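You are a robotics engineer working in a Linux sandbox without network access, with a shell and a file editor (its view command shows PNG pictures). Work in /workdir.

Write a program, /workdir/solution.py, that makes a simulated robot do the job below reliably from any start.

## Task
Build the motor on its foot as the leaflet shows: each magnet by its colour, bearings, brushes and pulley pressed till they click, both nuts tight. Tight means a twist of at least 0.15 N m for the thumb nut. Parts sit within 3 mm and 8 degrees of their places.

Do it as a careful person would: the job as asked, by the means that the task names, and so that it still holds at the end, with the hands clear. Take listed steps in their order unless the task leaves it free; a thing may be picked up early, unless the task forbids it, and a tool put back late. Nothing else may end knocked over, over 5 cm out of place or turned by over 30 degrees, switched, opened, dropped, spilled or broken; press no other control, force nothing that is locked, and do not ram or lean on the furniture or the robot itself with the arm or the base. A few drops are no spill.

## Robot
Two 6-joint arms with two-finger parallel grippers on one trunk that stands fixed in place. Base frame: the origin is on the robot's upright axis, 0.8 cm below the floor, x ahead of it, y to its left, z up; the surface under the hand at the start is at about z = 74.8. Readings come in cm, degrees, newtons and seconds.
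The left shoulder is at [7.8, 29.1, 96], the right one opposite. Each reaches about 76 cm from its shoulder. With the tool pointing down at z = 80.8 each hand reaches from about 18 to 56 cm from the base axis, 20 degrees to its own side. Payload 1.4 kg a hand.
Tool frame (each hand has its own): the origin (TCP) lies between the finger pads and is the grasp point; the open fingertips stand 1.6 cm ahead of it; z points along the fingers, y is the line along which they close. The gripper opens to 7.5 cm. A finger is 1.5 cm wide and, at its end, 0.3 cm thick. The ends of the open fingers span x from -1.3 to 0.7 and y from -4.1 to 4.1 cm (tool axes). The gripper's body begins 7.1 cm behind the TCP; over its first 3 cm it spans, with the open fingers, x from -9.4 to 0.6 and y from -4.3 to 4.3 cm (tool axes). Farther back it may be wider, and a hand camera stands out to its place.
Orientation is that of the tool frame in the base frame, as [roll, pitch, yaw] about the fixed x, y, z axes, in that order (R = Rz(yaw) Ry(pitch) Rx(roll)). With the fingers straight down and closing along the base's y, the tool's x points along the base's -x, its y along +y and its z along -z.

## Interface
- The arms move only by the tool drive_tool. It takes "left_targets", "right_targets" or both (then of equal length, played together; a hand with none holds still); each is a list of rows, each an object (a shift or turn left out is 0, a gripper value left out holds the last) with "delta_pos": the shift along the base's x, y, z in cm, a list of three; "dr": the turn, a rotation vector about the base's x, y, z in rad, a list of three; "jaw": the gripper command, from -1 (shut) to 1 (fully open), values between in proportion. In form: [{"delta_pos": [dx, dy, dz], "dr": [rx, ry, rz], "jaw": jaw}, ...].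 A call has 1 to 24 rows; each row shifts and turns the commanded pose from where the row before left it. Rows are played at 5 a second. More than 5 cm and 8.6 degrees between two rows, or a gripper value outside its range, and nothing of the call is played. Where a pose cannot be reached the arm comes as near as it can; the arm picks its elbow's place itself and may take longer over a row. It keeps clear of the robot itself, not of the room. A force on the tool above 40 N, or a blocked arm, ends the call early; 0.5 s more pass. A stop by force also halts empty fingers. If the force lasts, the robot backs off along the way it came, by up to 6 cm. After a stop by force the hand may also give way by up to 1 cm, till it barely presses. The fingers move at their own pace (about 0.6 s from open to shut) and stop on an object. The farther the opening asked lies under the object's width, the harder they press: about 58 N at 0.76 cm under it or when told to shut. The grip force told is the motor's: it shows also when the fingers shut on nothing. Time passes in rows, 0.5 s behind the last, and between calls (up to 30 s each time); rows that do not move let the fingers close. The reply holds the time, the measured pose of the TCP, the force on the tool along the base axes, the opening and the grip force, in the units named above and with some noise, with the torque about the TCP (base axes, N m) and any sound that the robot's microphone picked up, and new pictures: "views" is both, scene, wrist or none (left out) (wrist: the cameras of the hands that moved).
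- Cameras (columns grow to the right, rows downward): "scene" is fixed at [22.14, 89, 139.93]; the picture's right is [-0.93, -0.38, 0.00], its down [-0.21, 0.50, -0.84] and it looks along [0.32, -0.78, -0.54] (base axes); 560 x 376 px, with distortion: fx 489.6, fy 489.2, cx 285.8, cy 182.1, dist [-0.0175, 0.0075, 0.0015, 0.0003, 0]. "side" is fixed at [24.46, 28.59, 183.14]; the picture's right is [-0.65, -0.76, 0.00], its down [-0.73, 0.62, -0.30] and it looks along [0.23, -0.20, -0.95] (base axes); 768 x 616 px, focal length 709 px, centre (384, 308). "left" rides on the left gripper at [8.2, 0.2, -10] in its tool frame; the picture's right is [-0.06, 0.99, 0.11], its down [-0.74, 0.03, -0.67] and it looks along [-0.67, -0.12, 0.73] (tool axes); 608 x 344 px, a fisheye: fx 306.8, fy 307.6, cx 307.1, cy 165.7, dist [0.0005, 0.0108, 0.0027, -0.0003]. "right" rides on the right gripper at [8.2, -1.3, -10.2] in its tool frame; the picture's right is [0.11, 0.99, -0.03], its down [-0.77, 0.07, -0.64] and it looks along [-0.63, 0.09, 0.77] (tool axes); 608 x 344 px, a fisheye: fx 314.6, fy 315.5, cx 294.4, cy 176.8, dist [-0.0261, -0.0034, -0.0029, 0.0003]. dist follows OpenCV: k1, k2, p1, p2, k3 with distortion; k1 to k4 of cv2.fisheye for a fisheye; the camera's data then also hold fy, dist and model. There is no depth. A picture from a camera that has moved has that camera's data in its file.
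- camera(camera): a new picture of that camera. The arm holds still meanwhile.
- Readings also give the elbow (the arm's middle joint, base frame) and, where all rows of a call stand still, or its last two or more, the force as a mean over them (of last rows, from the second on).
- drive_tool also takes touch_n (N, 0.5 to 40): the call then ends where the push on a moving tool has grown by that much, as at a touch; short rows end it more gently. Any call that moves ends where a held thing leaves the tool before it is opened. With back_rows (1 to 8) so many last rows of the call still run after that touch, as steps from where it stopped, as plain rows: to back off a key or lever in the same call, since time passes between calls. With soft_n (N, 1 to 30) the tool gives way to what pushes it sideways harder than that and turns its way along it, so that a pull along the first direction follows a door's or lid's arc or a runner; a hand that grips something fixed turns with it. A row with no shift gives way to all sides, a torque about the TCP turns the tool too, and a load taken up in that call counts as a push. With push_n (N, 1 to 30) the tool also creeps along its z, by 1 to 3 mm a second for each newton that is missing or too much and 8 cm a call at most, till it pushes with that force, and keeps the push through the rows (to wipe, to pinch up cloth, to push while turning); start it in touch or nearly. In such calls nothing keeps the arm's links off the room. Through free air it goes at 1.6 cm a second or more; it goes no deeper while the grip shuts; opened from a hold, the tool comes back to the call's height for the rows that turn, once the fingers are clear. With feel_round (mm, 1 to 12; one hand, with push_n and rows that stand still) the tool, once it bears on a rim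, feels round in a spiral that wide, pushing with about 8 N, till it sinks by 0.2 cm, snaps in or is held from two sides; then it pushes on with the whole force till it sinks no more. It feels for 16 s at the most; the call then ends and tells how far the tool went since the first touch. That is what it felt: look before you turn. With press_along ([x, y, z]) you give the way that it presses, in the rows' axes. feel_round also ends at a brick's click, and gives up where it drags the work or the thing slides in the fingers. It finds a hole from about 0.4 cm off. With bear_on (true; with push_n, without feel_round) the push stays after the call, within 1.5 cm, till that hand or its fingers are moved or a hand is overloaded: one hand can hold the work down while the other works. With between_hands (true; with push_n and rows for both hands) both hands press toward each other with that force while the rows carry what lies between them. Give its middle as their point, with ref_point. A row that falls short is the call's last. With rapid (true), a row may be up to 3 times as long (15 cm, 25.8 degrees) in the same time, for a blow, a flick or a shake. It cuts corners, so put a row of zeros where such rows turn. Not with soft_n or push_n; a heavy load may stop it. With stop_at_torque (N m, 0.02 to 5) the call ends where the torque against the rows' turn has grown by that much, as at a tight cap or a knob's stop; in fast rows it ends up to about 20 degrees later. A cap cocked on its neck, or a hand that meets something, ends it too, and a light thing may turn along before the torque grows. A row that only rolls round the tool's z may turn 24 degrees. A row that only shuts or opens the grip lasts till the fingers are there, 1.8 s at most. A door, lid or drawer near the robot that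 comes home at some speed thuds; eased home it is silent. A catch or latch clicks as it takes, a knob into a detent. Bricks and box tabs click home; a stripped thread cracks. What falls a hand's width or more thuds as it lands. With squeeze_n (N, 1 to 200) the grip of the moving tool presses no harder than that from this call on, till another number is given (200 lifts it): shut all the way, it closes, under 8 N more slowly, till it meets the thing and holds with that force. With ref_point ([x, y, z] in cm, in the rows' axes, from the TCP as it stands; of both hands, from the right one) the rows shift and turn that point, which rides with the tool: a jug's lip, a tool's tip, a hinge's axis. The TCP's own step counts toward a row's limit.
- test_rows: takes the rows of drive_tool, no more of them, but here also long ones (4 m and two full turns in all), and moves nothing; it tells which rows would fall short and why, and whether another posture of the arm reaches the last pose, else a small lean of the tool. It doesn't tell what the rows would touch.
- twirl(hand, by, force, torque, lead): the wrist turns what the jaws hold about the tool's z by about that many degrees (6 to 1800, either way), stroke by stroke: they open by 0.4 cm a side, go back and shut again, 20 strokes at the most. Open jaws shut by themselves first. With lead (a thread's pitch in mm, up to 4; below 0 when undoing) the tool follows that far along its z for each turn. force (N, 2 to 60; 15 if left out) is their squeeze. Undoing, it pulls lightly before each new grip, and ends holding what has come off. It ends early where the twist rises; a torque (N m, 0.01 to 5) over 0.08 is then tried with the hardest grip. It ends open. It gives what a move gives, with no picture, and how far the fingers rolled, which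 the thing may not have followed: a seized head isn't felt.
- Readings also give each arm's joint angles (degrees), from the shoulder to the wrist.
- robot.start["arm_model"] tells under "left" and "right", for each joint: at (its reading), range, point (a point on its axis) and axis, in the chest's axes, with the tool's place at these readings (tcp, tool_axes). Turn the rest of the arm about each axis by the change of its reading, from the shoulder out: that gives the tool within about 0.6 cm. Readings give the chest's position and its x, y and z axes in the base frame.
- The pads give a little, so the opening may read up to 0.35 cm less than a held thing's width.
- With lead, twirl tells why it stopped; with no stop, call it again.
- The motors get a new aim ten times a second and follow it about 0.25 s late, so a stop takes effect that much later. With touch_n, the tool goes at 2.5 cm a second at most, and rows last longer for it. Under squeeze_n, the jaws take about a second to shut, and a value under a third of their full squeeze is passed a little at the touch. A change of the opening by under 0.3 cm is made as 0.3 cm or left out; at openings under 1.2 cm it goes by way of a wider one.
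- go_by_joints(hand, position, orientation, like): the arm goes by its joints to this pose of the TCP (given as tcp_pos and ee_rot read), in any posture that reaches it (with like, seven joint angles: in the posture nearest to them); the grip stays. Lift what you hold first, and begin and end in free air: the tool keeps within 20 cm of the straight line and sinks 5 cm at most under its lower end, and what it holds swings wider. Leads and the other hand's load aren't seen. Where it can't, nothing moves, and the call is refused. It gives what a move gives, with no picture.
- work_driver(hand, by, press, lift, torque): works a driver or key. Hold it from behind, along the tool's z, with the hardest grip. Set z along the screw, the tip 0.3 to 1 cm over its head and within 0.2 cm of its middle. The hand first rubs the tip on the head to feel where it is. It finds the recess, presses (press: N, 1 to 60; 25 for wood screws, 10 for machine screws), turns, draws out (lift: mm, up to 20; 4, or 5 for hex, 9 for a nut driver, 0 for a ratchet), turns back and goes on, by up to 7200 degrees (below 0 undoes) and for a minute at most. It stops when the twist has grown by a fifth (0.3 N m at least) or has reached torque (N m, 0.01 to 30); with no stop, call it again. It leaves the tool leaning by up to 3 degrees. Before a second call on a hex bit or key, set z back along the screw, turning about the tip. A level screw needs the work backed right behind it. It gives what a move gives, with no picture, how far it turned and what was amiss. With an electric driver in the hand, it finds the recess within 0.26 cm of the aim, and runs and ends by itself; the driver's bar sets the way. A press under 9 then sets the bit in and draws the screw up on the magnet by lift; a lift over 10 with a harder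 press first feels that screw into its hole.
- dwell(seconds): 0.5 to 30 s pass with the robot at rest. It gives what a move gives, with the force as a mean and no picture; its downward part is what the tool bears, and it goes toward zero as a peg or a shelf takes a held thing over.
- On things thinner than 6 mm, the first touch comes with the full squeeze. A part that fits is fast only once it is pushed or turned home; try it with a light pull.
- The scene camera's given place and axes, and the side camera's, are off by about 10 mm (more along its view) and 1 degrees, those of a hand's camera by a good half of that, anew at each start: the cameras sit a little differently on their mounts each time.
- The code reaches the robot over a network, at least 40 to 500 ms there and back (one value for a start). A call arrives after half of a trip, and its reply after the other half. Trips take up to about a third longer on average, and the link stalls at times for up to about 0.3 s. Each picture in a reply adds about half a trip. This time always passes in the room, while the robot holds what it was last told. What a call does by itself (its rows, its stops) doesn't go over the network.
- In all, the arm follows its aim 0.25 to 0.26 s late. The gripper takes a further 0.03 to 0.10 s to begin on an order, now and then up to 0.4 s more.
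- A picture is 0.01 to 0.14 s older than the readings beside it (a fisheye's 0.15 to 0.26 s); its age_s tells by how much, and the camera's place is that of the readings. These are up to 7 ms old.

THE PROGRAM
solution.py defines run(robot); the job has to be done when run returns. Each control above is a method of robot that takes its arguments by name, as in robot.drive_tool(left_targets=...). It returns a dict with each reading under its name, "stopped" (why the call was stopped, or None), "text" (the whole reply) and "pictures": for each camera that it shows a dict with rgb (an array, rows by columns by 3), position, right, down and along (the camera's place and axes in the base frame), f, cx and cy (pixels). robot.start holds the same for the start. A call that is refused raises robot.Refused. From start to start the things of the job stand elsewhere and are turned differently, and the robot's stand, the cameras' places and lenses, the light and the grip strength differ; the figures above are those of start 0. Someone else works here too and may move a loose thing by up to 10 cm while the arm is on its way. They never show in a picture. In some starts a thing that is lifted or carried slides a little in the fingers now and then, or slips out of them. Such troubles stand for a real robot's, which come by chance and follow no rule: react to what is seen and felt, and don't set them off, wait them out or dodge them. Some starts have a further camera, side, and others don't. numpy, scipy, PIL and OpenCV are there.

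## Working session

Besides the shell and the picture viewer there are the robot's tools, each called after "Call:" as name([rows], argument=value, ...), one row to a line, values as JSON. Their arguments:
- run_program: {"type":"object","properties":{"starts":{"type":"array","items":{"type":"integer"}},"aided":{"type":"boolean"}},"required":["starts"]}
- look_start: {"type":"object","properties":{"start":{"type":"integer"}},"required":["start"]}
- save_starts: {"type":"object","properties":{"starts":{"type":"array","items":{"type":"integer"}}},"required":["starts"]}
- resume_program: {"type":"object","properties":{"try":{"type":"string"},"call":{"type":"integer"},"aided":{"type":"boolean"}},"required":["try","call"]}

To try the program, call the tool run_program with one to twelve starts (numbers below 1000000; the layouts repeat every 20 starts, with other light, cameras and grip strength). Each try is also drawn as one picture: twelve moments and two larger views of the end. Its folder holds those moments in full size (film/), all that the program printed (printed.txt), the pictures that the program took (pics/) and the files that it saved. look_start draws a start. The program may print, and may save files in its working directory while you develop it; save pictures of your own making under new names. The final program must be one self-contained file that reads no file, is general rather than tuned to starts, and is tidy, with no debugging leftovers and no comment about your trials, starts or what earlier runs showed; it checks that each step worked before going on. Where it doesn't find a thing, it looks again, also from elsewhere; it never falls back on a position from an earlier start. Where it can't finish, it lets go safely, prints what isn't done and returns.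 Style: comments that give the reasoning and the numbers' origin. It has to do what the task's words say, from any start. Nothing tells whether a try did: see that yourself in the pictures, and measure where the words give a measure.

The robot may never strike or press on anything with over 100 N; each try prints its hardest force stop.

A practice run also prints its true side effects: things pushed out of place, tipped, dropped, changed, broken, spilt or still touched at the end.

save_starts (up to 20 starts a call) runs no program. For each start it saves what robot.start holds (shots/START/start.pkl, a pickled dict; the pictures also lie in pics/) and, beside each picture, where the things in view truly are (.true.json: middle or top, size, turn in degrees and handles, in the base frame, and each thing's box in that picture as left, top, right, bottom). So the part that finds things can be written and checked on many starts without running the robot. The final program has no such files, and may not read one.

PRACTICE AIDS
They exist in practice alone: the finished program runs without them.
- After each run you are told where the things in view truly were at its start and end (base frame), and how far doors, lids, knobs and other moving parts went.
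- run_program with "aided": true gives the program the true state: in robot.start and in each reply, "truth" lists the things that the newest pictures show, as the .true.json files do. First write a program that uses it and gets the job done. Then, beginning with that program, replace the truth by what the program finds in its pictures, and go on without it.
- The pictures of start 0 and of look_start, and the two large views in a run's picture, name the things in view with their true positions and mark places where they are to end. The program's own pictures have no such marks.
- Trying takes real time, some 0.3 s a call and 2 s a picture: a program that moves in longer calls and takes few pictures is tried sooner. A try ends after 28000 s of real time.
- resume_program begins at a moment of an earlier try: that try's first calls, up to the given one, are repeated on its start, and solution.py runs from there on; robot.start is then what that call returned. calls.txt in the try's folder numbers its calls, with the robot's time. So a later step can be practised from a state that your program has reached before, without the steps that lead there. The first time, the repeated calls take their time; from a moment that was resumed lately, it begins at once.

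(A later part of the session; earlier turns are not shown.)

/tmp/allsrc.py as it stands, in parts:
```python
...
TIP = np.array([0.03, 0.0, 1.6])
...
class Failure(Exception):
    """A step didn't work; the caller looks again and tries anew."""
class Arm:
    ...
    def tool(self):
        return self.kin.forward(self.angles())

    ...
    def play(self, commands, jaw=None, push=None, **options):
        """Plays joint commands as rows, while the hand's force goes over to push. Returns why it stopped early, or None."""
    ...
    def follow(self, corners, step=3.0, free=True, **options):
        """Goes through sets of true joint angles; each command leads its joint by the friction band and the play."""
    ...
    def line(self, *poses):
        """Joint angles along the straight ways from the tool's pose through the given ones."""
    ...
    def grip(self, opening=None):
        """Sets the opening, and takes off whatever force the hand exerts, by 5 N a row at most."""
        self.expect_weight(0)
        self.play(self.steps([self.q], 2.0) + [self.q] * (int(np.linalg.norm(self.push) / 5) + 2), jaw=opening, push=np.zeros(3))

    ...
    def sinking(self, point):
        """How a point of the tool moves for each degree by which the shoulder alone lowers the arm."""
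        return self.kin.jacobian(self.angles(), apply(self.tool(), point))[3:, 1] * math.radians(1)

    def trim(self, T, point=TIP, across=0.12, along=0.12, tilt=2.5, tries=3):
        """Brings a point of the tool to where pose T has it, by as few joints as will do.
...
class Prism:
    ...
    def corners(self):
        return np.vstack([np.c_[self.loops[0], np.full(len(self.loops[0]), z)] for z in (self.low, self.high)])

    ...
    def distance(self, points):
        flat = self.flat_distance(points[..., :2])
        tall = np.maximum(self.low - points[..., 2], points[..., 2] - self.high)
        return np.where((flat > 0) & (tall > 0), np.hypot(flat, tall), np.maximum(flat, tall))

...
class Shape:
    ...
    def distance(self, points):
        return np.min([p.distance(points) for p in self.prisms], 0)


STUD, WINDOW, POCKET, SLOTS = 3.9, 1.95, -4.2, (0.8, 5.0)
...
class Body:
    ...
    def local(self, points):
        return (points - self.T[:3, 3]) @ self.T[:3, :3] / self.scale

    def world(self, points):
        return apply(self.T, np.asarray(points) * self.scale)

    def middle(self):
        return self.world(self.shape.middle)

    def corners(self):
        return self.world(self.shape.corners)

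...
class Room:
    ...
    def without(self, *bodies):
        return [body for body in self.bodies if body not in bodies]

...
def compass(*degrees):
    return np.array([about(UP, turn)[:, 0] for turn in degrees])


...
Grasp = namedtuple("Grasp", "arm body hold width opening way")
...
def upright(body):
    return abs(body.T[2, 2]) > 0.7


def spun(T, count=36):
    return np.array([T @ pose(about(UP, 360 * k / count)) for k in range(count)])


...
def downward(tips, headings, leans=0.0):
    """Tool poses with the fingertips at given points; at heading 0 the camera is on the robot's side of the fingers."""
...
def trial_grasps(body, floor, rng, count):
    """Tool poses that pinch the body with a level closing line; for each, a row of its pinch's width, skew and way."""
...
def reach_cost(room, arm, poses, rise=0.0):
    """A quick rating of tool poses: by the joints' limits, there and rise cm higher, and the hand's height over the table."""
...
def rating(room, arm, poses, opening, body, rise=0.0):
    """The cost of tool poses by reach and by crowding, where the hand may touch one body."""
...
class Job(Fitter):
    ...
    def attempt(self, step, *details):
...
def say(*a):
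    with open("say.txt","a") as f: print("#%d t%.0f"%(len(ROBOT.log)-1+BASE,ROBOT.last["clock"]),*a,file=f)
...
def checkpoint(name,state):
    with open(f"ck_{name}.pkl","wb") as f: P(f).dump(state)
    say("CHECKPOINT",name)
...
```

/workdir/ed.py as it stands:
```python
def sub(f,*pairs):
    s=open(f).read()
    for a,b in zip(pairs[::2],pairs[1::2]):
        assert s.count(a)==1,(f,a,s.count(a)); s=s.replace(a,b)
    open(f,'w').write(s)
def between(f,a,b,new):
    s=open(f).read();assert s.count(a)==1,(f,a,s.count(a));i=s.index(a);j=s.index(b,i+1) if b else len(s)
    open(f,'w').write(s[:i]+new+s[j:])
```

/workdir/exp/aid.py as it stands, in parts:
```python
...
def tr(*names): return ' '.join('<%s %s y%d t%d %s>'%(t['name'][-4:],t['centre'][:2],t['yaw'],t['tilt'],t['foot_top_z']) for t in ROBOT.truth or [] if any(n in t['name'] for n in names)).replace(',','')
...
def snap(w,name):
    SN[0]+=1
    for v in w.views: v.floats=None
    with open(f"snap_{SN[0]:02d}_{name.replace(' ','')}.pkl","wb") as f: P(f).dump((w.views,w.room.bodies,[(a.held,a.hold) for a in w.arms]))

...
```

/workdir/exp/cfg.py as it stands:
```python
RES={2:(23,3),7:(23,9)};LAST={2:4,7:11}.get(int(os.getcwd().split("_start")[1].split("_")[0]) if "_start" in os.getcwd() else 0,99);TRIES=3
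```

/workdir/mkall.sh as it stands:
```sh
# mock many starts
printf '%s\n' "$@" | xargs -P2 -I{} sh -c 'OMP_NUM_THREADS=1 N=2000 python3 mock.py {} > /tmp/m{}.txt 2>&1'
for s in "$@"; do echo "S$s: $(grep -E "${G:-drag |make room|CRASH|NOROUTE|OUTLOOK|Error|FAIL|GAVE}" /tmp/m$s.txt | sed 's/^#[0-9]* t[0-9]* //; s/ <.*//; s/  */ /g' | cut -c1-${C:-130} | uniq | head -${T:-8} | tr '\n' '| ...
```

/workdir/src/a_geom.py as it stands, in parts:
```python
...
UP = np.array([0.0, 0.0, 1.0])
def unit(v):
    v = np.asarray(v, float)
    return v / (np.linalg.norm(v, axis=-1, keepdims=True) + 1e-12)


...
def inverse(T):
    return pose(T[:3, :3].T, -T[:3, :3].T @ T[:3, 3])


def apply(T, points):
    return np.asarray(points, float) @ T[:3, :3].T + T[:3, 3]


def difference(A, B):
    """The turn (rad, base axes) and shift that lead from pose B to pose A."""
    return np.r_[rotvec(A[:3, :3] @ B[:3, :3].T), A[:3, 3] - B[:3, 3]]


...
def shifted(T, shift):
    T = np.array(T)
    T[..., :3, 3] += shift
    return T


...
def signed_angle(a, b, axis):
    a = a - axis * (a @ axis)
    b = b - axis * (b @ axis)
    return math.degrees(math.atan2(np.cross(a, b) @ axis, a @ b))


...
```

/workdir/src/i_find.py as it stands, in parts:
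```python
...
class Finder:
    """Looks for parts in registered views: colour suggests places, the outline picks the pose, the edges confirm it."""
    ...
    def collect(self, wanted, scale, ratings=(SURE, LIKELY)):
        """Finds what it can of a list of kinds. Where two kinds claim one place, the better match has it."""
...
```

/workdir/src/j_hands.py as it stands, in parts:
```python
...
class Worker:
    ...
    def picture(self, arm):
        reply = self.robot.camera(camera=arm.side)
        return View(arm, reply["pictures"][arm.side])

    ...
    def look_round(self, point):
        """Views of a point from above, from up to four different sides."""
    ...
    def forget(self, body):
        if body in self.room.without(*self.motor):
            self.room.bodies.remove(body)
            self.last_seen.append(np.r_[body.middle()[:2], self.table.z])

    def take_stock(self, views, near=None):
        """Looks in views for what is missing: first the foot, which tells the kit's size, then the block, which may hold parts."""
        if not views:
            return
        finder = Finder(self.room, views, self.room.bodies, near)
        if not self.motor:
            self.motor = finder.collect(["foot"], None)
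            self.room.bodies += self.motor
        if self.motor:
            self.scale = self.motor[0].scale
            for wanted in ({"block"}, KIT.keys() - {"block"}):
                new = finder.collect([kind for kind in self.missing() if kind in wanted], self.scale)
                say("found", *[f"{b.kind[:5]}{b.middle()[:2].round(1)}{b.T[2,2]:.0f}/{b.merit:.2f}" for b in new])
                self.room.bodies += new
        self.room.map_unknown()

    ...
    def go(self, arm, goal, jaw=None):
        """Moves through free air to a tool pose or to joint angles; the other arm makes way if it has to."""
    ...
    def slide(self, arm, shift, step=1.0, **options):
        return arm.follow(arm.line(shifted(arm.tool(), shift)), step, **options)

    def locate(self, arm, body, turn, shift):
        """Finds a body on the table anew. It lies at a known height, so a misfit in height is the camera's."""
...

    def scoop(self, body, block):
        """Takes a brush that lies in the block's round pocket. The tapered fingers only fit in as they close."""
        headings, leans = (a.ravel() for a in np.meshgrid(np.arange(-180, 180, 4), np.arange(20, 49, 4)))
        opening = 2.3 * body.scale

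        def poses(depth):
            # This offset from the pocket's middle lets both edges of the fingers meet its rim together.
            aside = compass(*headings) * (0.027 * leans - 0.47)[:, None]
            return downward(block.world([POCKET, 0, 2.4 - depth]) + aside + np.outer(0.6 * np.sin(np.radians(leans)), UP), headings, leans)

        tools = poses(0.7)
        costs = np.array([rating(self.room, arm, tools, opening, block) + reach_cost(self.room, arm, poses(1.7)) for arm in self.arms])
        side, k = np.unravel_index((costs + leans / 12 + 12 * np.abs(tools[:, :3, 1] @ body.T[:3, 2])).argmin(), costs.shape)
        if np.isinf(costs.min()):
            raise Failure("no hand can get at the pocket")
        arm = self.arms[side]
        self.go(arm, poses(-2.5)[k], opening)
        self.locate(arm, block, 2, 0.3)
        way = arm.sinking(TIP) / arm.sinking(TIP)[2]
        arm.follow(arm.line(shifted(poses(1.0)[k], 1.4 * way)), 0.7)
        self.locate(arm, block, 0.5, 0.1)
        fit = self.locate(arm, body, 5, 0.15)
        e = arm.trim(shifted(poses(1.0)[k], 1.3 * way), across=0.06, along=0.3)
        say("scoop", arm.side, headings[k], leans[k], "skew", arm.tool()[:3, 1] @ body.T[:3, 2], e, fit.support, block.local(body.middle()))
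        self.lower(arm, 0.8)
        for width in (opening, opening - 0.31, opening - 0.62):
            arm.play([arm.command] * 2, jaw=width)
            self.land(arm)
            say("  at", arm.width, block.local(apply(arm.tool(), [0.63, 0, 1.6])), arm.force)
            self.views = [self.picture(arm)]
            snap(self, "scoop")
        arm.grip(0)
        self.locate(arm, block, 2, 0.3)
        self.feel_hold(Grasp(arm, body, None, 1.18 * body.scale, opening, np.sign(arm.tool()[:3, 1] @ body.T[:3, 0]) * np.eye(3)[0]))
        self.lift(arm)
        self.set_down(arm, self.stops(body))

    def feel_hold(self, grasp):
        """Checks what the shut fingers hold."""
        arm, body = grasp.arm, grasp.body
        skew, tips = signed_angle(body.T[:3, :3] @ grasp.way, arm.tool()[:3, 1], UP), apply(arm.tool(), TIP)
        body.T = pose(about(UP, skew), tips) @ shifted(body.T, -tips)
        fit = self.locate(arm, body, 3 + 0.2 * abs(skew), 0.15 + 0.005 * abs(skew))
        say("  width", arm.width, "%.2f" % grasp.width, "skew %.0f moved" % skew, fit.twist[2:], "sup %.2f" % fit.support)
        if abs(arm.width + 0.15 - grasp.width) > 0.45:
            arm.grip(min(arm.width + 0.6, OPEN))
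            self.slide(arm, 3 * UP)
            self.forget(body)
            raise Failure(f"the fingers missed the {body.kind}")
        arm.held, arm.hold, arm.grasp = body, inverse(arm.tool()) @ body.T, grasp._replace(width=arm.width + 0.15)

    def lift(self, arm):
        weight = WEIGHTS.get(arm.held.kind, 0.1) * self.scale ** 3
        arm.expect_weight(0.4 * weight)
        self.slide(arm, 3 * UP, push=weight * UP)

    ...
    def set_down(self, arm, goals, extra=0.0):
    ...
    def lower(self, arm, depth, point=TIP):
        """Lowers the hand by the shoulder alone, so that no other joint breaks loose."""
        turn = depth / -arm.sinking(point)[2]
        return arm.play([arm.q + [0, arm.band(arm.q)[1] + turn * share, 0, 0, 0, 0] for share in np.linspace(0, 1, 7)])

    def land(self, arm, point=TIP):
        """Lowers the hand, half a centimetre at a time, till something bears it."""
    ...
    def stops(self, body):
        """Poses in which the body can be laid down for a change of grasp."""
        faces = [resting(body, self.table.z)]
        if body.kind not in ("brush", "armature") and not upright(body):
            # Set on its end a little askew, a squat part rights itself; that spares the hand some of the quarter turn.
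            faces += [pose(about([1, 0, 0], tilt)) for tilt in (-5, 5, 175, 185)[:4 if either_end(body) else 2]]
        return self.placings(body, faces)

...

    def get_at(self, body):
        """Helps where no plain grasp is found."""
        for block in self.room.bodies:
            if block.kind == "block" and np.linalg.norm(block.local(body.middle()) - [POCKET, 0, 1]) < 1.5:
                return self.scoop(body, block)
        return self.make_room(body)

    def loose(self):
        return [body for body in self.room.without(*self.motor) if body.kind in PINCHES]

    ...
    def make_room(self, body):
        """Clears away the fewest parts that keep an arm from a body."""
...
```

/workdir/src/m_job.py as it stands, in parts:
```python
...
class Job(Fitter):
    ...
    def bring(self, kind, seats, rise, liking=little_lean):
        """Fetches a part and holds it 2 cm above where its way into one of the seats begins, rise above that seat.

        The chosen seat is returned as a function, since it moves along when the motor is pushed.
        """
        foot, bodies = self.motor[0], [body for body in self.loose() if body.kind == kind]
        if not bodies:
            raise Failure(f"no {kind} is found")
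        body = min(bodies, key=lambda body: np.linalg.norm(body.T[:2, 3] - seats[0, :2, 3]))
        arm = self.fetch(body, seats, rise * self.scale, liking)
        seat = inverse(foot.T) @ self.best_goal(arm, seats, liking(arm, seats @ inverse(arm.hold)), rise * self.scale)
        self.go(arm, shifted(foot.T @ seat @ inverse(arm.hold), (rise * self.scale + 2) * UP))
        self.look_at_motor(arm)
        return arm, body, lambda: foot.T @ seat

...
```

```bash
cd /workdir && export OMP_NUM_THREADS=1 && cat > t_.py <<'E'
from ed import *
f='src/j_hands.py'
between(f,'    def scoop(self, body, block):','    def feel_hold(','''    def scoop(self, body, block):
        """Takes a brush out of the block's round pocket and lays it on the table. The tapered fingers only fit in as they close."""
        headings, leans = (a.ravel() for a in np.meshgrid(np.arange(-180, 180, 4), np.arange(12, 49, 4)))
        opening = 2.15 * body.scale

        def poses(depth):
            # This offset from the pocket's middle lets both edges of the fingers meet its rim together.
            aside = compass(*headings) * (0.027 * leans - 0.47)[:, None]
            return downward(block.world([POCKET, 0, 2.4 - depth]) + aside + np.outer(0.6 * np.sin(np.radians(leans)), UP), headings, leans)

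        self.find_anew(body)
        tools = poses(0.7)
        costs = np.array([rating(self.room, arm, tools, opening, block) + reach_cost(self.room, arm, poses(1.7)) for arm in self.arms])
        if np.isinf(costs.min()):
            return self.rake(block)
        # The fingers' wedge stands upright at a lean of about 24 degrees; its deepest corner should be at the brush's cap.
        along = body.T[:3, 2] @ tools[:, :3, :2]
        side, k = np.unravel_index((costs + np.abs(leans - 24) / 12 + 6 * np.abs(along[:, 1]) - along[:, 0] / 4).argmin(), costs.shape)
        arm = self.arms[side]
        self.go(arm, poses(-2.5)[k], opening)
        self.locate(arm, block, 2, 0.3)
        way = arm.sinking(TIP) / arm.sinking(TIP)[2]
        # A finger may land on a brush that lies by the wall. The first closing then combs it to the middle.
        for widths in (opening - np.array([0, 0.32, 0.64]), opening - np.array([0.25, 0.57])):
            arm.grip(widths[0])
            arm.follow(arm.line(shifted(poses(1.0)[k], 2.0 * way), shifted(poses(1.0)[k], 1.4 * way)), 0.7, free=False)
            self.locate(arm, block, 1, 0.2)
            e = arm.trim(shifted(poses(1.0)[k], 1.3 * way), across=0.08, along=0.3)
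            say("scoop", arm.side, headings[k], leans[k], "skew", along[k], e, block.local(body.middle()))
            self.lower(arm, 0.8)
            for width in widths:
                arm.play([arm.command] * 2, jaw=width)
                self.land(arm)
                say("  at", arm.width, block.local(apply(arm.tool(), [0.63, 0, 1.6])), arm.force)
                self.views = [self.picture(arm)]
                snap(self, "scoop")
        arm.grip(0)
        self.locate(arm, block, 2, 0.3)
        body.T = shifted(body.T, block.world([POCKET, 0, 1.0]) - body.middle())
        self.feel_hold(Grasp(arm, body, None, 1.18 * body.scale, opening, np.sign(arm.tool()[:3, 1] @ body.T[:3, 0]) * np.eye(3)[0]))
        self.lift(arm)
        self.set_down(arm, self.stops(body))

    def rake(self, body):
        """Draws a thing nearer with the shut fingertips on its top: rolled on its side, a hand reaches 7 cm farther than it pinches."""
        arm = min(self.arms, key=lambda arm: np.linalg.norm(body.middle() - arm.kin.base))
        out = unit((body.middle() - arm.kin.base) * [1, 1, 0])
        # The block has to stay within 5 cm of its place.
        pull = -out * (3.0 * (not body.tried) if body.kind == "block" else 7.0)
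        stretched = downward(0, np.full(10, signed_angle(np.eye(3)[0], out, UP)), np.arange(30, 76, 5))
        tools = shifted(np.vstack([spun(T) for T in stretched]), 0.4 * out + (body.corners()[:, 2].max() - body.middle()[2] + 0.4) * UP)
        costs = sum(rating(self.room, arm, shifted(tools, body.middle() + share * pull), 0.0, body) for share in (0, 0.5, 1)) + 4 * tools[:, 2, 2]
        if np.isinf(costs.min()) or not pull.any():
            self.forget(body)
            raise Failure(f"the {body.kind} is out of reach")
        T, before = tools[costs.argmin()], body.T
        riders = [other for other in self.room.without(body) if body.distance(other.middle()[None])[0] < 0.5 and body.kind == "block"]
        self.go(arm, shifted(T, body.middle() + 2 * UP), 0)
        fit = self.locate(arm, body, 4, 0.3)
        arm.follow(arm.line(shifted(T, body.middle() + 0.5 * UP)), 0.7)
        self.land(arm)
        say("rake", body.kind, arm.side, costs.argmin() // 36, arm.q, "sup %.2f" % fit.support, apply(arm.tool(), TIP) - body.middle(), tr(body.kind))
        arm.play([arm.q] * 3, push=-3 * UP)
        self.slide(arm, pull, 0.4, free=False)
        arm.grip()
        self.slide(arm, 3 * UP)
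        body.T, body.tried = shifted(body.T, pull), body.tried or body.kind == "block"
        self.find_anew(body)
        for rider in riders:
            rider.T = body.T @ inverse(before) @ rider.T

''')
sub(f,'''    def take_stock(self''','''    def find_anew(self, body):
        """Looks from several sides for a loose body near where it is thought to be."""
        views = self.look_round(body.middle())
        found = views and Finder(self.room, views, self.room.without(body), body.middle()).collect([body.kind], self.scale)
        if not found:
            self.forget(body)
            raise Failure(f"the {body.kind} isn't found again")
        say("anew", body.kind, difference(found[0].T, body.T) * [57, 57, 57, 1, 1, 1], found[0].merit, tr(body.kind))
        body.T = found[0].T

    def take_stock(self''',
'''        return self.make_room(body)
''','''        poses = trial_grasps(body, body.corners()[:, 2].min(), self.rng, 3000)[0]
        if any(np.isfinite(reach_cost(self.room, arm, poses)).sum() > 3 for arm in self.arms):
            return self.make_room(body)
        return self.rake(min(self.room.without(body), key=lambda other: other.distance(body.middle()[None])[0]) if body.corners()[:, 2].min() > self.table.z + 0.4 else body)
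''')
sub('src/m_job.py','key=lambda body: np.linalg.norm(body.T[:2, 3] - seats[0, :2, 3]))','key=lambda body: (not upright(body), np.linalg.norm(body.T[:2, 3] - seats[0, :2, 3])))')
E
python3 t_.py; sed -n 1,149p src/i_find.py; grep -n "def shifted" -A5 src/a_geom.py
```

```text
# ---------------------------------------------------------------- finding the parts

# Mean and spread of each material's log brightness, red over green and green over blue, all against the table's.
COLOURS = {
    "dark": ((-0.6, 0.12, -0.21), (0.4, 0.07, 0.08)), "steel": ((-0.35, 0.1, -0.13), (0.42, 0.09, 0.08)),
    "light": ((0.25, 0.11, -0.22), (0.28, 0.06, 0.06)), "cream": ((0.22, 0.14, -0.11), (0.28, 0.05, 0.06)),
    "red": ((-0.65, 1.1, -0.13), (0.35, 0.27, 0.18)), "blue": ((-0.25, -0.36, -0.75), (0.32, 0.16, 0.18)),
    "brass": ((-0.15, 0.3, 0.48), (0.38, 0.08, 0.18)), "yellow": ((0.2, 0.3, 0.9), (0.36, 0.1, 0.25)),
    "copper": ((-0.4, 0.75, 0.4), (0.4, 0.18, 0.28)), "orange": ((0.0, 0.44, 0.02), (0.3, 0.13, 0.1)),
    "wood": ((0.0, 0.34, 0.18), (0.4, 0.06, 0.09))}
CHANNEL = {name: k for k, name in enumerate(COLOURS)}
# The colour that gives a part away, and how many there are.
KIT = {"foot": ("dark", 1), "block": ("wood", 1), "can": ("steel", 1), "armature": ("copper", 1), "shield": ("light", 1),
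       "fan": ("cream", 1), "red magnet": ("red", 1), "blue magnet": ("blue", 1), "pulley": ("dark", 1),
       "bearing": ("orange", 2), "nut": ("brass", 2), "brush": ("yellow", 2), "spacer": ("brass", 1)}

SURE, LIKELY = 0.47, 0.36              # ratings of a match, from 0 to 1; by chance things reach some 0.3


def likeness(misses):
    """Near 1 within two spreads, and a half at 2.8."""
    return 1 / (1 + ((misses ** 2).sum(-1) / 8) ** 3)


def faces(kind):
    """The ways in which a part may lie, each with the turns about the upright that look different."""
    up, over, side, back, edge = (about(axis, turn) for axis, turn in [([1, 0, 0], a) for a in (0, 180, 90, -90)] + [([0, 1, 0], 90)])
    full, half = range(0, 360, 15), range(0, 180, 15)
    return {"foot": [(up, half), (up, full[12:])], "block": [(up, half), (up, full[12:])], "shield": [(up, half), (over, half)],
            "magnet": [(side, half), (up, full), (back, half)], "brush": [(side, full), (edge, full), (up, half[::2]), (over, half[::2])],
            "armature": [(up, [0]), (about([1, 0, 0], 68), full), (about([1, 0, 0], 108), full)], "fan": [(up, [0, 15, 30]), (over, [0])],
            "nut": [(up, [0]), (over, [0]), (side, full[::2])]}.get(kind.split()[-1], [(up, [0]), (side, half)])


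class Finder:
    """Looks for parts in registered views: colour suggests places, the outline picks the pose, the edges confirm it."""
    CELL = 4                           # map cells to a cell of the search

    def __init__(self, room, views, known, near=None):
        self.table, self.views, self.known, self.near = room.table, views, [], near
        self.rejected = []
        self.cells = self.table.points(np.stack(np.meshgrid(*(np.arange(0, n, self.CELL) for n in MAP_SIZE)), -1) + 1.5)
        self.free = {view: self.unblocked(view) for view in views}
        self.maps = [self.materials(view) for view in views]
        self.votes = {height: [self.voters(view, height) for view in views] for height in (0.6, 1.8, 5.0)}
        # Parts lie in gaps of the bare table that are less than 16 cm wide; the leaflet and the room are wider.
        bare = np.pad((self.table.weight[::self.CELL, ::self.CELL] > 0).astype(np.uint8), 20)
        bare = cv2.morphologyEx(bare, cv2.MORPH_OPEN, disc(2))
        self.on_table = cv2.morphologyEx(bare, cv2.MORPH_CLOSE, disc(16))[20:-20, 20:-20]
        if near is not None:
            self.on_table &= np.linalg.norm(self.cells - near, axis=-1) < 16
        for body in known:
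            self.explain(body)

    def unblocked(self, view):
        """1 where a view shows neither its own hand nor the other arm."""
        free, other, (tool, width) = view.free, view.arm.other, view.other_hand
        balls = arm_balls(other, other.kin.solve(tool)[0], width, loaded=False)
        for offset, uv, radius in zip(balls[:, :3] - view.T[:3, 3], view.project(balls[:, :3]), balls[:, 3]):
            if unit(offset) @ view.T[:3, 2] > 0.2:
                cv2.circle(free, tuple(map(int, uv)), int((1.25 * radius + 0.3) * view.lens.focal[0] / np.linalg.norm(offset)), 0, -1)
        return free

    def materials(self, view):
        """For each pixel, in 255ths, how like each material it is, and last how unlike the table."""
        logs = np.log(blur(view.rgb.astype(np.float32), 0.6) + 8)
        tint = tints(logs) - self.table.tint[view.arm.side]
        bare = (np.abs(tint[..., 0]) < 0.06) * (np.abs(tint[..., 1]) < 0.2) * self.free[view]
        light, share = (cv2.resize(blur(cv2.resize(a.astype(np.float32), None, fx=1 / 8, fy=1 / 8, interpolation=cv2.INTER_AREA), 6), a.shape[::-1])
                        for a in (bare * logs[..., 1], bare))
        bright = logs[..., 1] - (light + 0.01 * light.sum() / (share.sum() + 1e-6)) / (share + 0.01)
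        colour = np.dstack([bright, tint @ np.linalg.inv([[-0.4, 1], [0.6, 0.3]])]).astype(np.float32)
        # The table's grain is redder than its ground, and shadows make it darker.
        thing = 1 - likeness((np.dstack([bright, tint]) - [-0.06, 0, 0.06]) / [0.13, 0.028, 0.075])
        layers = [likeness((colour - np.float32(mean)) / np.float32(width)) * thing for mean, width in COLOURS.values()]
        for metal in ("steel", "brass", "copper"):
            layers[CHANNEL[metal]] = np.maximum(layers[CHANNEL[metal]], np.clip(5 * bright - 1.1, 0, 0.5))       # it may glare
        return (255 * np.array([*layers, thing]) * self.free[view]).astype(np.uint8)

    def pixels(self, view, points):
        uv = view.project(points).round().astype(np.int32)
        return np.clip(uv[..., 1], 0, view.lens.shape[0] - 1), np.clip(uv[..., 0], 0, view.lens.shape[1] - 1)

    def voters(self, view, height):
        pixels = self.pixels(view, self.cells + height * UP)
        return pixels, self.free[view][pixels] / (1 + (np.linalg.norm(self.cells - view.T[:3, 3], axis=-1) / 45) ** 6).astype(np.float32)

    def explain(self, body):
        """Takes a body's own pixels out of the search."""
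        self.known.append(body)
        own = [CHANNEL[prism.colour] for prism in body.shape.prisms]
        for view, maps in zip(self.views, self.maps):
            mask = np.zeros(view.lens.shape, np.uint8)
            if unit(body.middle() - view.T[:3, 3]) @ view.T[:3, 2] > 0.3:
                for prism in body.shape.prisms:
                    cv2.fillConvexPoly(mask, cv2.convexHull(view.project(body.world(prism.corners())).round().astype(np.int32)), 1)
                rows, columns = cv2.dilate(mask, disc(2)).nonzero()
                maps[:, rows, columns] = maps[:, rows, columns] * (1 - maps[own][:, rows, columns].max(0) / 255)
                maps[-1, rows, columns] = 0

    def places(self, kind, count):
        """Points on the table where most views show a patch of the part's colour and size."""
        channel, radius = CHANNEL[KIT[kind][0]], np.sort(np.ptp(SHAPES[kind].box, axis=0))[1] / 2 * GRID / self.CELL
        merit = np.zeros(self.cells.shape[:2], np.float32)
        for votes in (votes for height, votes in self.votes.items() if height < SHAPES[kind].box[1, 2]):
            share = sum(maps[channel][pixels] * weight for maps, (pixels, weight) in zip(self.maps, votes)) / (sum(w for _, w in votes) + 0.1)
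            share = (share / 255) ** 2 * self.on_table
            merit = np.maximum(merit, blur(share, 0.5 * radius) - blur(share, 1.3 * radius + 1))
        found = []
        while len(found) < count and merit.max() > (0.2 * found[0][0] if found else 0.005):
            found.append((merit.max(), self.cells.reshape(-1, 3)[merit.argmax()]))
            merit[np.linalg.norm(self.cells - found[-1][1], axis=-1) < radius * self.CELL / GRID + 1] = 0
        return [place for _, place in found] + ([] if self.near is None else [self.near])

    def witnesses(self, body, count=3):
        """The views that show a place best."""
        points = body.corners()[::3] * 0.7 + 0.3 * body.middle()
        merits = [unhidden(view, points, self.known).mean() / ((view.T[:3, 3] - body.middle()) ** 2).sum() for view in self.views]
        return [k for k in np.argsort(merits)[:-count - 1:-1] if merits[k] > 0.25 * max(merits)]

    def overlap(self, body, which, shifts):
        """For each shift of the body, the share that its outline and colours have in common with what is seen there."""
        common, joint, size = np.zeros(len(shifts)), np.full(len(shifts), 5.0), 26
        for k in which:
            view, maps, eye = self.views[k], self.maps[k], self.views[k].T[:3, 3]
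            axes = np.linalg.svd((body.middle() - eye)[None])[2][1:]
            steps = np.linspace(-1, 1, size) * (np.abs((body.corners() - body.middle()) @ axes.T).max() * 1.25 + 0.25)
            points = body.middle() + np.stack(np.meshgrid(steps, steps), -1).reshape(-1, 2) @ axes
            rays = unit(points - eye)
            depths = body.entries(eye, rays)
            inside = np.isfinite(depths.min(0))
            points[inside] = eye + rays[inside] * depths.min(0)[inside, None]
            outside = cv2.distanceTransform((~inside).reshape(size, size).astype(np.uint8), cv2.DIST_L2, 3).ravel()
            seen = unhidden(view, points, self.known)
            channels = np.array([CHANNEL[prism.colour] for prism in body.shape.prisms])[depths.argmin(0)[inside & seen]]
            own, round_about = (self.pixels(view, points[chosen & seen] + shifts[:, None]) for chosen in (inside, (outside > 0) & (outside < 3.2)))
            within, beyond = (maps[(np.unique(channels)[:, None, None], *pixels)].max(0, initial=0) for pixels in (own, round_about))
            common += (0.8 * maps[(channels, *own)] + 0.2 * within).sum(1) / 255
            joint += len(channels) + (0.7 * beyond + 0.3 * maps[-1][round_about]).sum(1) / 255
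        return common / joint

    def guesses(self, kind, scale, place):
        """For each face that the part may lie on, its likeliest pose near a place, with the overlap and the views."""
        reach = 0.35 * SHAPES[kind].radius + 0.5
        shifts = np.array(list(itertools.product(*[np.linspace(-reach, reach, 11)] * 2, [0])))
        for face, turns in faces(kind):
            trials, which = [], None
54:def shifted(T, shift):
55-    T = np.array(T)
56-    T[..., :3, 3] += shift
57-    return T
58-
59-
```

```bash
cd /workdir && export OMP_NUM_THREADS=1 && cat > t_.py <<'E'
from ed import *
f='src/j_hands.py'
between(f,'    def find_anew(self','    def take_stock(','''    def find_anew(self, body, *riders):
        """Looks from several sides for a loose body near where it is thought to be; its riders go along."""
        views = self.look_round(body.middle())
        found = views and Finder(self.room, views, self.room.without(body, *riders), body.middle()).collect([body.kind], self.scale)
        if not found:
            self.forget(body)
            raise Failure(f"the {body.kind} isn't found again")
        say("anew", body.kind, difference(found[0].T, body.T) * [57, 57, 57, 1, 1, 1], found[0].merit, tr(body.kind))
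        for each in (*riders, body):
            each.T = found[0].T @ inverse(body.T) @ each.T

''')
sub(f,'''        T, before = tools[costs.argmin()], body.T
        riders = [other for other in self.room.without(body) if body.distance(other.middle()[None])[0] < 0.5 and body.kind == "block"]
''','''        T, riders = tools[costs.argmin()], [other for other in self.room.without(body) if self.bearer(other) is body]
''','''        body.T, body.tried = shifted(body.T, pull), body.tried or body.kind == "block"
        self.find_anew(body)
        for rider in riders:
            rider.T = body.T @ inverse(before) @ rider.T
''','''        body.tried |= body.kind == "block"
        for each in (body, *riders):
            each.T = shifted(each.T, pull)
        self.find_anew(body, *riders)
''')
between(f,'    def get_at(self','    def loose(','''    def bearer(self, body):
        """The block, if a body is in it."""
        blocks = (block for block in self.room.without(body) if block.kind == "block")
        return next((block for block in blocks if (np.abs(block.local(body.middle())[:2]) < block.shape.box[1, :2]).all()), None)

    def get_at(self, body):
        """Helps where no plain grasp is found."""
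        block, poses = self.bearer(body), trial_grasps(body, body.corners()[:, 2].min(), self.rng, 3000)[0]
        if block and np.linalg.norm(block.local(body.middle()) - [POCKET, 0, 1]) < 1.5:
            self.scoop(body, block)
        elif any(np.isfinite(reach_cost(self.room, arm, poses)).sum() > 3 for arm in self.arms):
            self.make_room(body)
        else:
            self.rake(block or body)

''')
E
python3 t_.py; cat >> exp/mockx.py <<'E'
Worker.find_anew=lambda w,b,*r:w.look_round(b.middle())
E
cat > exp/sc.py <<'E'

def main(r):
    S=int(os.getcwd().split('_start')[1].split('_')[0])%20
    w=Job(r);w.attempt(w.find_parts);checkpoint('00',w)
    def far(kind): return max([b for b in w.room.bodies if b.kind==kind and not w.bearer(b)],key=lambda b:min(np.linalg.norm(b.middle()-a.kin.base) for a in w.arms))
    def sc():
        for b in w.loose():
            if b.kind=='brush' and w.bearer(b) and not upright(b): w.scoop(b,w.bearer(b))
    if S in(1,12,13,14,15):
        say('===== scoop');w.attempt(sc);checkpoint('scoop',w)
    for kind in {19:['nut','spacer'],1:['bearing'],12:['block'],13:['brush'],14:['red magnet'],15:['nut']}[S]:
        say('===== rake',kind);w.attempt(lambda:w.rake(far(kind)))
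TRIES=3
E
echo 'RES={};LAST=99;TRIES=4' > exp/cfg.py; sh mk.sh exp/aid.py exp/sc.py; G="scoop |rake |CRASH|NOROUTE|Error|FAIL|GAVE" sh mkall.sh 1 12 13 14 15 19
```

```text
S1: scoop right -36 28 skew [0.88 0.06] [-0.01 -0.01 -0.03] [-4.12 0.01 1. ]|scoop right -36 28 skew [0.88 0.06] [-0.04 -0.02 -0.11] [-4.12 0.01 1. ]|===== rake bearing|rake bearing right 0 [ -9.63 35.33 123.4 -8.23 86.6 84. ] sup 0.50 [0.19 0.06 0.83]| #101
S12: scoop right 12 36 skew [-0.73 -0.42] [0.02 0.01 0.02] [-4.65 -0.03 1. ]|scoop right 12 36 skew [-0.73 -0.42] [ 0.01 0.01 -0.05] [-4.65 -0.03 1. ]|===== rake block|rake block right 0 [11.92 61.79 65.63 22.82 87.36 85.92] sup 0.50 [0.21 0.11 1.5 ]| #98
S13: scoop right 44 48 skew [-0.52 0.62] [-0.01 -0.02 -0.02] [-4.38 -0.26 1. ]|scoop right 44 48 skew [-0.52 0.62] [ 0.01 -0.06 -0.08] [-4.38 -0.26 1. ]|===== rake brush|rake brush right 2 [13.26 69.35 54.77 15.89 87.3 66.85] sup 0.50 [0.21 0.17 0.78]| #99
S14: scoop right -28 24 skew [0.91 0. ] [-0.05 -0.05 -0.1 ] [-3.55 0.2 1. ]|scoop right -28 24 skew [0.91 0. ] [-0.04 -0.04 -0.09] [-3.55 0.2 1. ]|===== rake red magnet|rake red magnet left 0 [ 15.46 35.52 110.16 4.56 91.2 -18.33] sup 0.50 [ 0.19 -0.01 1.22]| #97
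S15: scoop right 48 28 skew [ 0.88 -0. ] [-0.03 -0.03 -0.05] [-4.64 -0.2 0.99]|scoop right 48 28 skew [ 0.88 -0. ] [-0.02 -0.02 -0.02] [-4.64 -0.2 0.99]|===== rake nut|rake nut right 0 [ 41.94 39.5 105.34 5.41 91.62 -27.54] sup 0.50 [0.18 0.12 1.1 ]| #94
S19: ===== rake nut|rake nut left 5 [ 21.23 82.26 42.28 0.22 93.7 -77.69] sup 0.50 [ 0.26 -0.02 1. ]|===== rake spacer|rake spacer right 0 [ -3.2 36.05 114.29 -0. 91.25 -17.83] sup 0.50 [ 0.16 -0.04 0.79]| #68
```

Call:
run_program(starts=[1,12,13,14,15,19], aided=true)

```text
start 1: the program ran to its end; ended at 266 s after 127 calls; force stops 0; side effects: none; picture: runs/028_start1/film.png
truly, at the start (base frame, cm): motor foot middle [54.9, -9.0, 78.1], turned -102.0 degrees; copper armature middle [38.0, -29.0, 78.8], turned -38.0 degrees; brass spacer middle [35.5, -38.9, 73.7], turned -147.0 degrees; steel motor can middle [43.1, -5.1, 76.4], turned -51.0 degrees; end shield middle [64.3, 6.6, 73.9], turned -54.0 degrees; cooling fan middle [59.6, 25.0, 74.3], turned -93.0 degrees; ball bearing middle [37.8, -13.1, 73.7], turned -141.0 degrees; red magnet middle [63.9, -9.7, 74.0], turned -59.0 degrees; blue magnet middle [42.0, -41.0, 74.0], turned -70.0 degrees; ball bearing middle [49.4, -32.6, 73.7], turned 49.0 degrees; yellow carbon brush middle [61.3, -23.8, 74.3], turned -130.0 degrees; yellow carbon brush middle [59.7, -32.8, 75.5], turned 80.0 degrees; thumb nut middle [34.3, -35.0, 73.9], turned 80.0 degrees; thumb nut middle [39.2, 4.9, 73.9], turned 130.0 degrees; black pulley middle [50.8, 9.6, 74.0], turned -120.0 degrees; parts block middle [60.6, -27.9, 74.5], turned -100.0 degrees
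truly, at the end (base frame, cm): motor foot middle [54.9, -9.0, 78.1], turned -102.0 degrees; copper armature middle [38.0, -29.0, 78.8], turned -38.0 degrees; brass spacer middle [35.5, -38.9, 73.7], turned -147.0 degrees; steel motor can middle [43.1, -5.1, 76.4], turned -51.0 degrees; end shield middle [64.3, 6.6, 73.9], turned -54.0 degrees; cooling fan middle [59.6, 25.0, 74.3], turned -93.0 degrees; ball bearing middle [37.8, -13.1, 73.7], turned -141.0 degrees; red magnet middle [63.9, -9.7, 74.0], turned -59.0 degrees; blue magnet middle [42.0, -41.0, 74.0], turned -70.0 degrees; ball bearing middle [49.4, -32.5, 73.7], turned 53.0 degrees; yellow carbon brush middle [29.8, 1.3, 73.7], turned 21.0 degrees; yellow carbon brush middle [59.6, -32.9, 75.5], turned 81.0 degrees; thumb nut middle [34.3, -35.0, 73.9], turned 80.0 degrees; thumb nut middle [39.2, 4.9, 73.9], turned 130.0 degrees; black pulley middle [50.8, 9.6, 74.0], turned -120.0 degrees; parts block middle [60.4, -27.9, 74.5], turned -99.0 degrees

start 12: the program ran to its end; ended at 714 s after 321 calls; force stops 0; side effects: none; picture: runs/028_start12/film.png
truly, at the start (base frame, cm): motor foot middle [62.0, 12.2, 78.1], turned -15.0 degrees; copper armature middle [48.2, -7.1, 78.7], turned -7.0 degrees; brass spacer middle [33.2, 22.8, 74.0], turned -59.0 degrees; steel motor can middle [51.3, 36.7, 76.5], turned -94.0 degrees; end shield middle [42.6, 24.3, 74.3], turned -167.0 degrees; cooling fan middle [50.7, 2.4, 74.6], turned 53.0 degrees; ball bearing middle [54.3, -17.4, 74.0], turned 156.0 degrees; red magnet middle [57.0, 0.6, 74.4], turned -17.0 degrees; blue magnet middle [68.2, 30.1, 74.4], turned 62.0 degrees; ball bearing middle [48.4, -22.0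, 74.0], turned -19.0 degrees; yellow carbon brush middle [63.0, -8.0, 74.6], turned 72.0 degrees; yellow carbon brush middle [65.0, -16.8, 75.7], turned 100.0 degrees; thumb nut middle [44.6, 14.2, 74.3], turned -162.0 degrees; thumb nut middle [37.3, 37.2, 74.3], turned -146.0 degrees; black pulley middle [39.7, -12.2, 74.3], turned -104.0 degrees; parts block middle [64.0, -12.3, 74.8], turned -77.0 degrees
truly, at the end (base frame, cm): motor foot middle [62.0, 12.2, 78.1], turned -15.0 degrees; copper armature middle [48.2, -7.1, 78.7], turned -7.0 degrees; brass spacer middle [33.2, 22.8, 74.0], turned -59.0 degrees; steel motor can middle [51.3, 36.7, 76.5], turned -94.0 degrees; end shield middle [42.6, 24.3, 74.3], turned -167.0 degrees; cooling fan middle [50.7, 2.4, 74.6], turned 53.0 degrees; ball bearing middle [54.3, -17.4, 74.0], turned 156.0 degrees; red magnet middle [57.0, 0.6, 74.4], turned -17.0 degrees; blue magnet middle [68.2, 30.1, 74.4], turned 62.0 degrees; ball bearing middle [48.4, -22.0, 74.0], turned -19.0 degrees; yellow carbon brush middle [63.5, -8.3, 74.6], turned 71.0 degrees; yellow carbon brush middle [65.1, -17.2, 75.7], turned 100.0 degrees; thumb nut middle [44.6, 14.2, 74.3], turned -162.0 degrees; thumb nut middle [37.3, 37.2, 74.3], turned -146.0 degrees; black pulley middle [39.7, -12.2, 74.3], turned -104.0 degrees; parts block middle [64.2, -12.7, 74.8], turned -79.0 degrees
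Trouble: the fingers missed the brush.
Trouble: the fingers missed the brush.
Trouble: the fingers missed the brush.

start 13: the program ran to its end; ended at 636 s after 282 calls; force stops 0; side effects: none; picture: runs/028_start13/film.png
truly, at the start (base frame, cm): motor foot middle [58.5, 15.3, 79.4], turned -10.0 degrees; copper armature middle [51.4, -25.7, 80.1], turned -125.0 degrees; brass spacer middle [37.5, -6.4, 75.2], turned 127.0 degrees; steel motor can middle [39.1, 37.3, 77.8], turned -111.0 degrees; end shield middle [49.7, 37.1, 75.5], turned -66.0 degrees; cooling fan middle [34.7, 49.7, 75.8], turned -88.0 degrees; ball bearing middle [40.1, 13.1, 75.2], turned -13.0 degrees; red magnet middle [60.8, 30.2, 75.6], turned -31.0 degrees; blue magnet middle [39.0, 56.8, 75.6], turned 9.0 degrees; ball bearing middle [42.9, -11.0, 75.2], turned 59.0 degrees; yellow carbon brush middle [63.7, 3.1, 75.8], turned 172.0 degrees; yellow carbon brush middle [68.1, -10.0, 75.2], turned -28.0 degrees; thumb nut middle [50.7, -6.1, 75.5], turned -105.0 degrees; thumb nut middle [61.8, -18.1, 75.5], turned -91.0 degrees; black pulley middle [41.3, 26.5, 75.5], turned -95.0 degrees
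truly, at the end (base frame, cm): motor foot middle [58.5, 15.3, 79.4], turned -10.0 degrees; copper armature middle [51.4, -25.7, 80.1], turned -125.0 degrees; brass spacer middle [37.5, -6.4, 75.2], turned 127.0 degrees; steel motor can middle [39.1, 37.3, 77.8], turned -111.0 degrees; end shield middle [49.7, 37.1, 75.5], turned -66.0 degrees; cooling fan middle [34.7, 49.7, 75.8], turned -88.0 degrees; ball bearing middle [40.1, 13.1, 75.2], turned -13.0 degrees; red magnet middle [60.8, 30.2, 75.6], turned -31.0 degrees; blue magnet middle [39.0, 56.8, 75.6], turned 9.0 degrees; ball bearing middle [42.9, -11.0, 75.2], turned 59.0 degrees; yellow carbon brush middle [64.0, 3.3, 75.8], turned 171.0 degrees; yellow carbon brush middle [67.0, -11.4, 75.2], turned -28.0 degrees; thumb nut middle [50.7, -6.1, 75.5], turned -105.0 degrees; thumb nut middle [61.8, -18.1, 75.5], turned -91.0 degrees; black pulley middle [41.3, 26.5, 75.5], turned -95.0 degrees; parts block middle [62.9, -0.7, 76.0], turned -110.0 degrees
Trouble: the fingers missed the brush.
Trouble: the fingers missed the brush.
Trouble: the fingers missed the brush.

start 14: the program ran to its end; ended at 476 s after 214 calls; force stops 0; side effects: none; picture: runs/028_start14/film.png
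truly, at the start (base frame, cm): motor foot middle [57.8, 1.3, 79.6], turned -43.0 degrees; copper armature middle [29.1, -2.3, 80.3], turned -129.0 degrees; brass spacer middle [63.5, -8.0, 75.0], turned -136.0 degrees; steel motor can middle [62.5, 40.3, 77.8], turned 32.0 degrees; end shield middle [32.9, 12.1, 75.2], turned 106.0 degrees; cooling fan middle [59.9, 15.6, 75.6], turned 109.0 degrees; ball bearing middle [37.5, -2.5, 75.0], turned -152.0 degrees; red magnet middle [49.3, 20.1, 75.3], turned -32.0 degrees; blue magnet middle [58.3, 24.5, 75.3], turned 162.0 degrees; ball bearing middle [51.2, -25.0, 75.0], turned 7.0 degrees; yellow carbon brush middle [60.8, -11.8, 75.0], turned 75.0 degrees; yellow carbon brush middle [51.9, -9.5, 75.6], turned -119.0 degrees; thumb nut middle [42.8, 30.6, 75.2], turned -119.0 degrees; thumb nut middle [39.4, -7.2, 75.2], turned 129.0 degrees; black pulley middle [40.8, -20.8, 75.3], turned -24.0 degrees; parts block middle [51.3, -13.3, 75.8], turned -96.0 degrees
truly, at the end (base frame, cm): motor foot middle [57.8, 1.3, 79.6], turned -43.0 degrees; copper armature middle [29.1, -2.3, 80.3], turned -129.0 degrees; brass spacer middle [63.5, -8.0, 75.0], turned -136.0 degrees; steel motor can middle [62.5, 40.3, 77.8], turned 32.0 degrees; end shield middle [32.9, 12.1, 75.2], turned 106.0 degrees; cooling fan middle [59.9, 15.6, 75.6], turned 109.0 degrees; ball bearing middle [37.5, -2.5, 75.0], turned -152.0 degrees; red magnet middle [49.2, 20.1, 75.3], turned -32.0 degrees; blue magnet middle [58.3, 24.5, 75.3], turned 162.0 degrees; ball bearing middle [51.2, -25.0, 75.0], turned 7.0 degrees; yellow carbon brush middle [60.8, -11.8, 75.0], turned 75.0 degrees; yellow carbon brush middle [52.0, -9.7,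 75.6], turned -120.0 degrees; thumb nut middle [42.8, 30.6, 75.2], turned -119.0 degrees; thumb nut middle [39.4, -7.2, 75.2], turned 129.0 degrees; black pulley middle [40.8, -20.8, 75.3], turned -24.0 degrees; parts block middle [51.3, -13.3, 75.8], turned -96.0 degrees
Trouble: the fingers missed the brush.

start 15: the program ran to its end; ended at 296 s after 141 calls; force stops 0; side effects: none; picture: runs/028_start15/film.png
truly, at the start (base frame, cm): motor foot middle [53.8, 0.2, 78.8], turned -56.0 degrees; copper armature middle [61.1, 20.4, 79.5], turned -14.0 degrees; brass spacer middle [40.8, -11.8, 74.3], turned -159.0 degrees; steel motor can middle [34.3, 19.3, 77.1], turned 105.0 degrees; end shield middle [35.2, -7.0, 74.6], turned 73.0 degrees; cooling fan middle [38.3, 36.1, 74.9], turned -82.0 degrees; ball bearing middle [50.5, -22.0, 74.3], turned -82.0 degrees; red magnet middle [44.2, 21.5, 74.7], turned -49.0 degrees; blue magnet middle [38.3, 27.7, 74.7], turned -17.0 degrees; ball bearing middle [42.0, -24.4, 74.3], turned -18.0 degrees; yellow carbon brush middle [58.6, -12.0, 74.9], turned -42.0 degrees; yellow carbon brush middle [59.8, -21.9, 76.2], turned 96.0 degrees; thumb nut middle [46.1, -8.6, 74.6], turned 1.0 degrees; thumb nut middle [42.5, -0.7, 74.6], turned 165.0 degrees; black pulley middle [56.2, 36.2, 74.6], turned 164.0 degrees; parts block middle [59.3, -16.7, 75.1], turned -84.0 degrees
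truly, at the end (base frame, cm): motor foot middle [53.8, 0.2, 78.8], turned -56.0 degrees; copper armature middle [61.1, 20.4, 79.5], turned -14.0 degrees; brass spacer middle [40.8, -11.8, 74.3], turned -159.0 degrees; steel motor can middle [34.3, 19.3, 77.1], turned 105.0 degrees; end shield middle [33.1, -8.1, 74.6], turned 77.0 degrees; cooling fan middle [38.3, 36.1, 74.9], turned -82.0 degrees; ball bearing middle [50.5, -22.0, 74.3], turned -82.0 degrees; red magnet middle [44.2, 21.5, 74.7], turned -49.0 degrees; blue magnet middle [38.3, 27.7, 74.7], turned -17.0 degrees; ball bearing middle [42.0, -24.4, 74.3], turned -18.0 degrees; yellow carbon brush middle [49.6, -36.1, 74.3], turned -133.0 degrees; yellow carbon brush middle [59.4, -22.0, 76.2], turned 95.0 degrees; thumb nut middle [46.1, -8.6, 74.6], turned 1.0 degrees; thumb nut middle [42.2, -1.1, 74.8], turned 160.0 degrees; black pulley middle [56.2, 36.2, 74.6], turned 164.0 degrees; parts block middle [58.9, -16.9, 75.1], turned -85.0 degrees

start 19: the program ran to its end; ended at 219 s after 86 calls; force stops 0; side effects: none; picture: runs/028_start19/film.png
truly, at the start (base frame, cm): motor foot middle [57.2, -7.1, 78.3], turned -121.0 degrees; copper armature middle [52.8, -47.3, 79.0], turned -30.0 degrees; brass spacer middle [49.4, -34.0, 73.9], turned 119.0 degrees; steel motor can middle [59.7, 38.6, 76.6], turned 146.0 degrees; end shield middle [54.8, 16.4, 74.2], turned -55.0 degrees; cooling fan middle [37.5, -34.6, 74.5], turned 138.0 degrees; ball bearing middle [47.2, -17.6, 73.9], turned -5.0 degrees; red magnet middle [38.8, 36.8, 74.3], turned 10.0 degrees; blue magnet middle [65.0, 18.0, 74.3], turned 102.0 degrees; ball bearing middle [34.5, -28.4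, 73.9], turned -33.0 degrees; yellow carbon brush middle [49.6, -3.6, 73.9], turned 12.0 degrees; yellow carbon brush middle [54.8, -35.3, 75.8], turned 93.0 degrees; thumb nut middle [46.0, -28.9, 74.2], turned -95.0 degrees; thumb nut middle [74.7, 9.3, 74.2], turned 119.0 degrees; black pulley middle [45.2, 7.6, 74.2], turned 44.0 degrees; parts block middle [55.0, -30.4, 74.7], turned -92.0 degrees
truly, at the end (base frame, cm): motor foot middle [57.2, -7.1, 78.3], turned -121.0 degrees; copper armature middle [52.8, -47.3, 79.0], turned -30.0 degrees; brass spacer middle [42.2, -33.7, 73.9], turned 120.0 degrees; steel motor can middle [59.7, 38.6, 76.6], turned 146.0 degrees; end shield middle [54.8, 16.4, 74.2], turned -55.0 degrees; cooling fan middle [37.5, -34.6, 74.5], turned 138.0 degrees; ball bearing middle [47.2, -17.6, 73.9], turned -5.0 degrees; red magnet middle [38.8, 36.8, 74.3], turned 10.0 degrees; blue magnet middle [65.0, 18.0, 74.3], turned 102.0 degrees; ball bearing middle [34.5, -28.4, 73.9], turned -33.0 degrees; yellow carbon brush middle [49.6, -3.6, 73.9], turned 12.0 degrees; yellow carbon brush middle [54.8, -35.3, 75.8], turned 93.0 degrees; thumb nut middle [46.0, -28.9, 74.2], turned -95.0 degrees; thumb nut middle [75.0, 9.3, 74.2], turned 120.0 degrees; black pulley middle [45.2, 7.6, 74.2], turned 44.0 degrees; parts block middle [55.0, -30.4, 74.7], turned -92.0 degrees
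```

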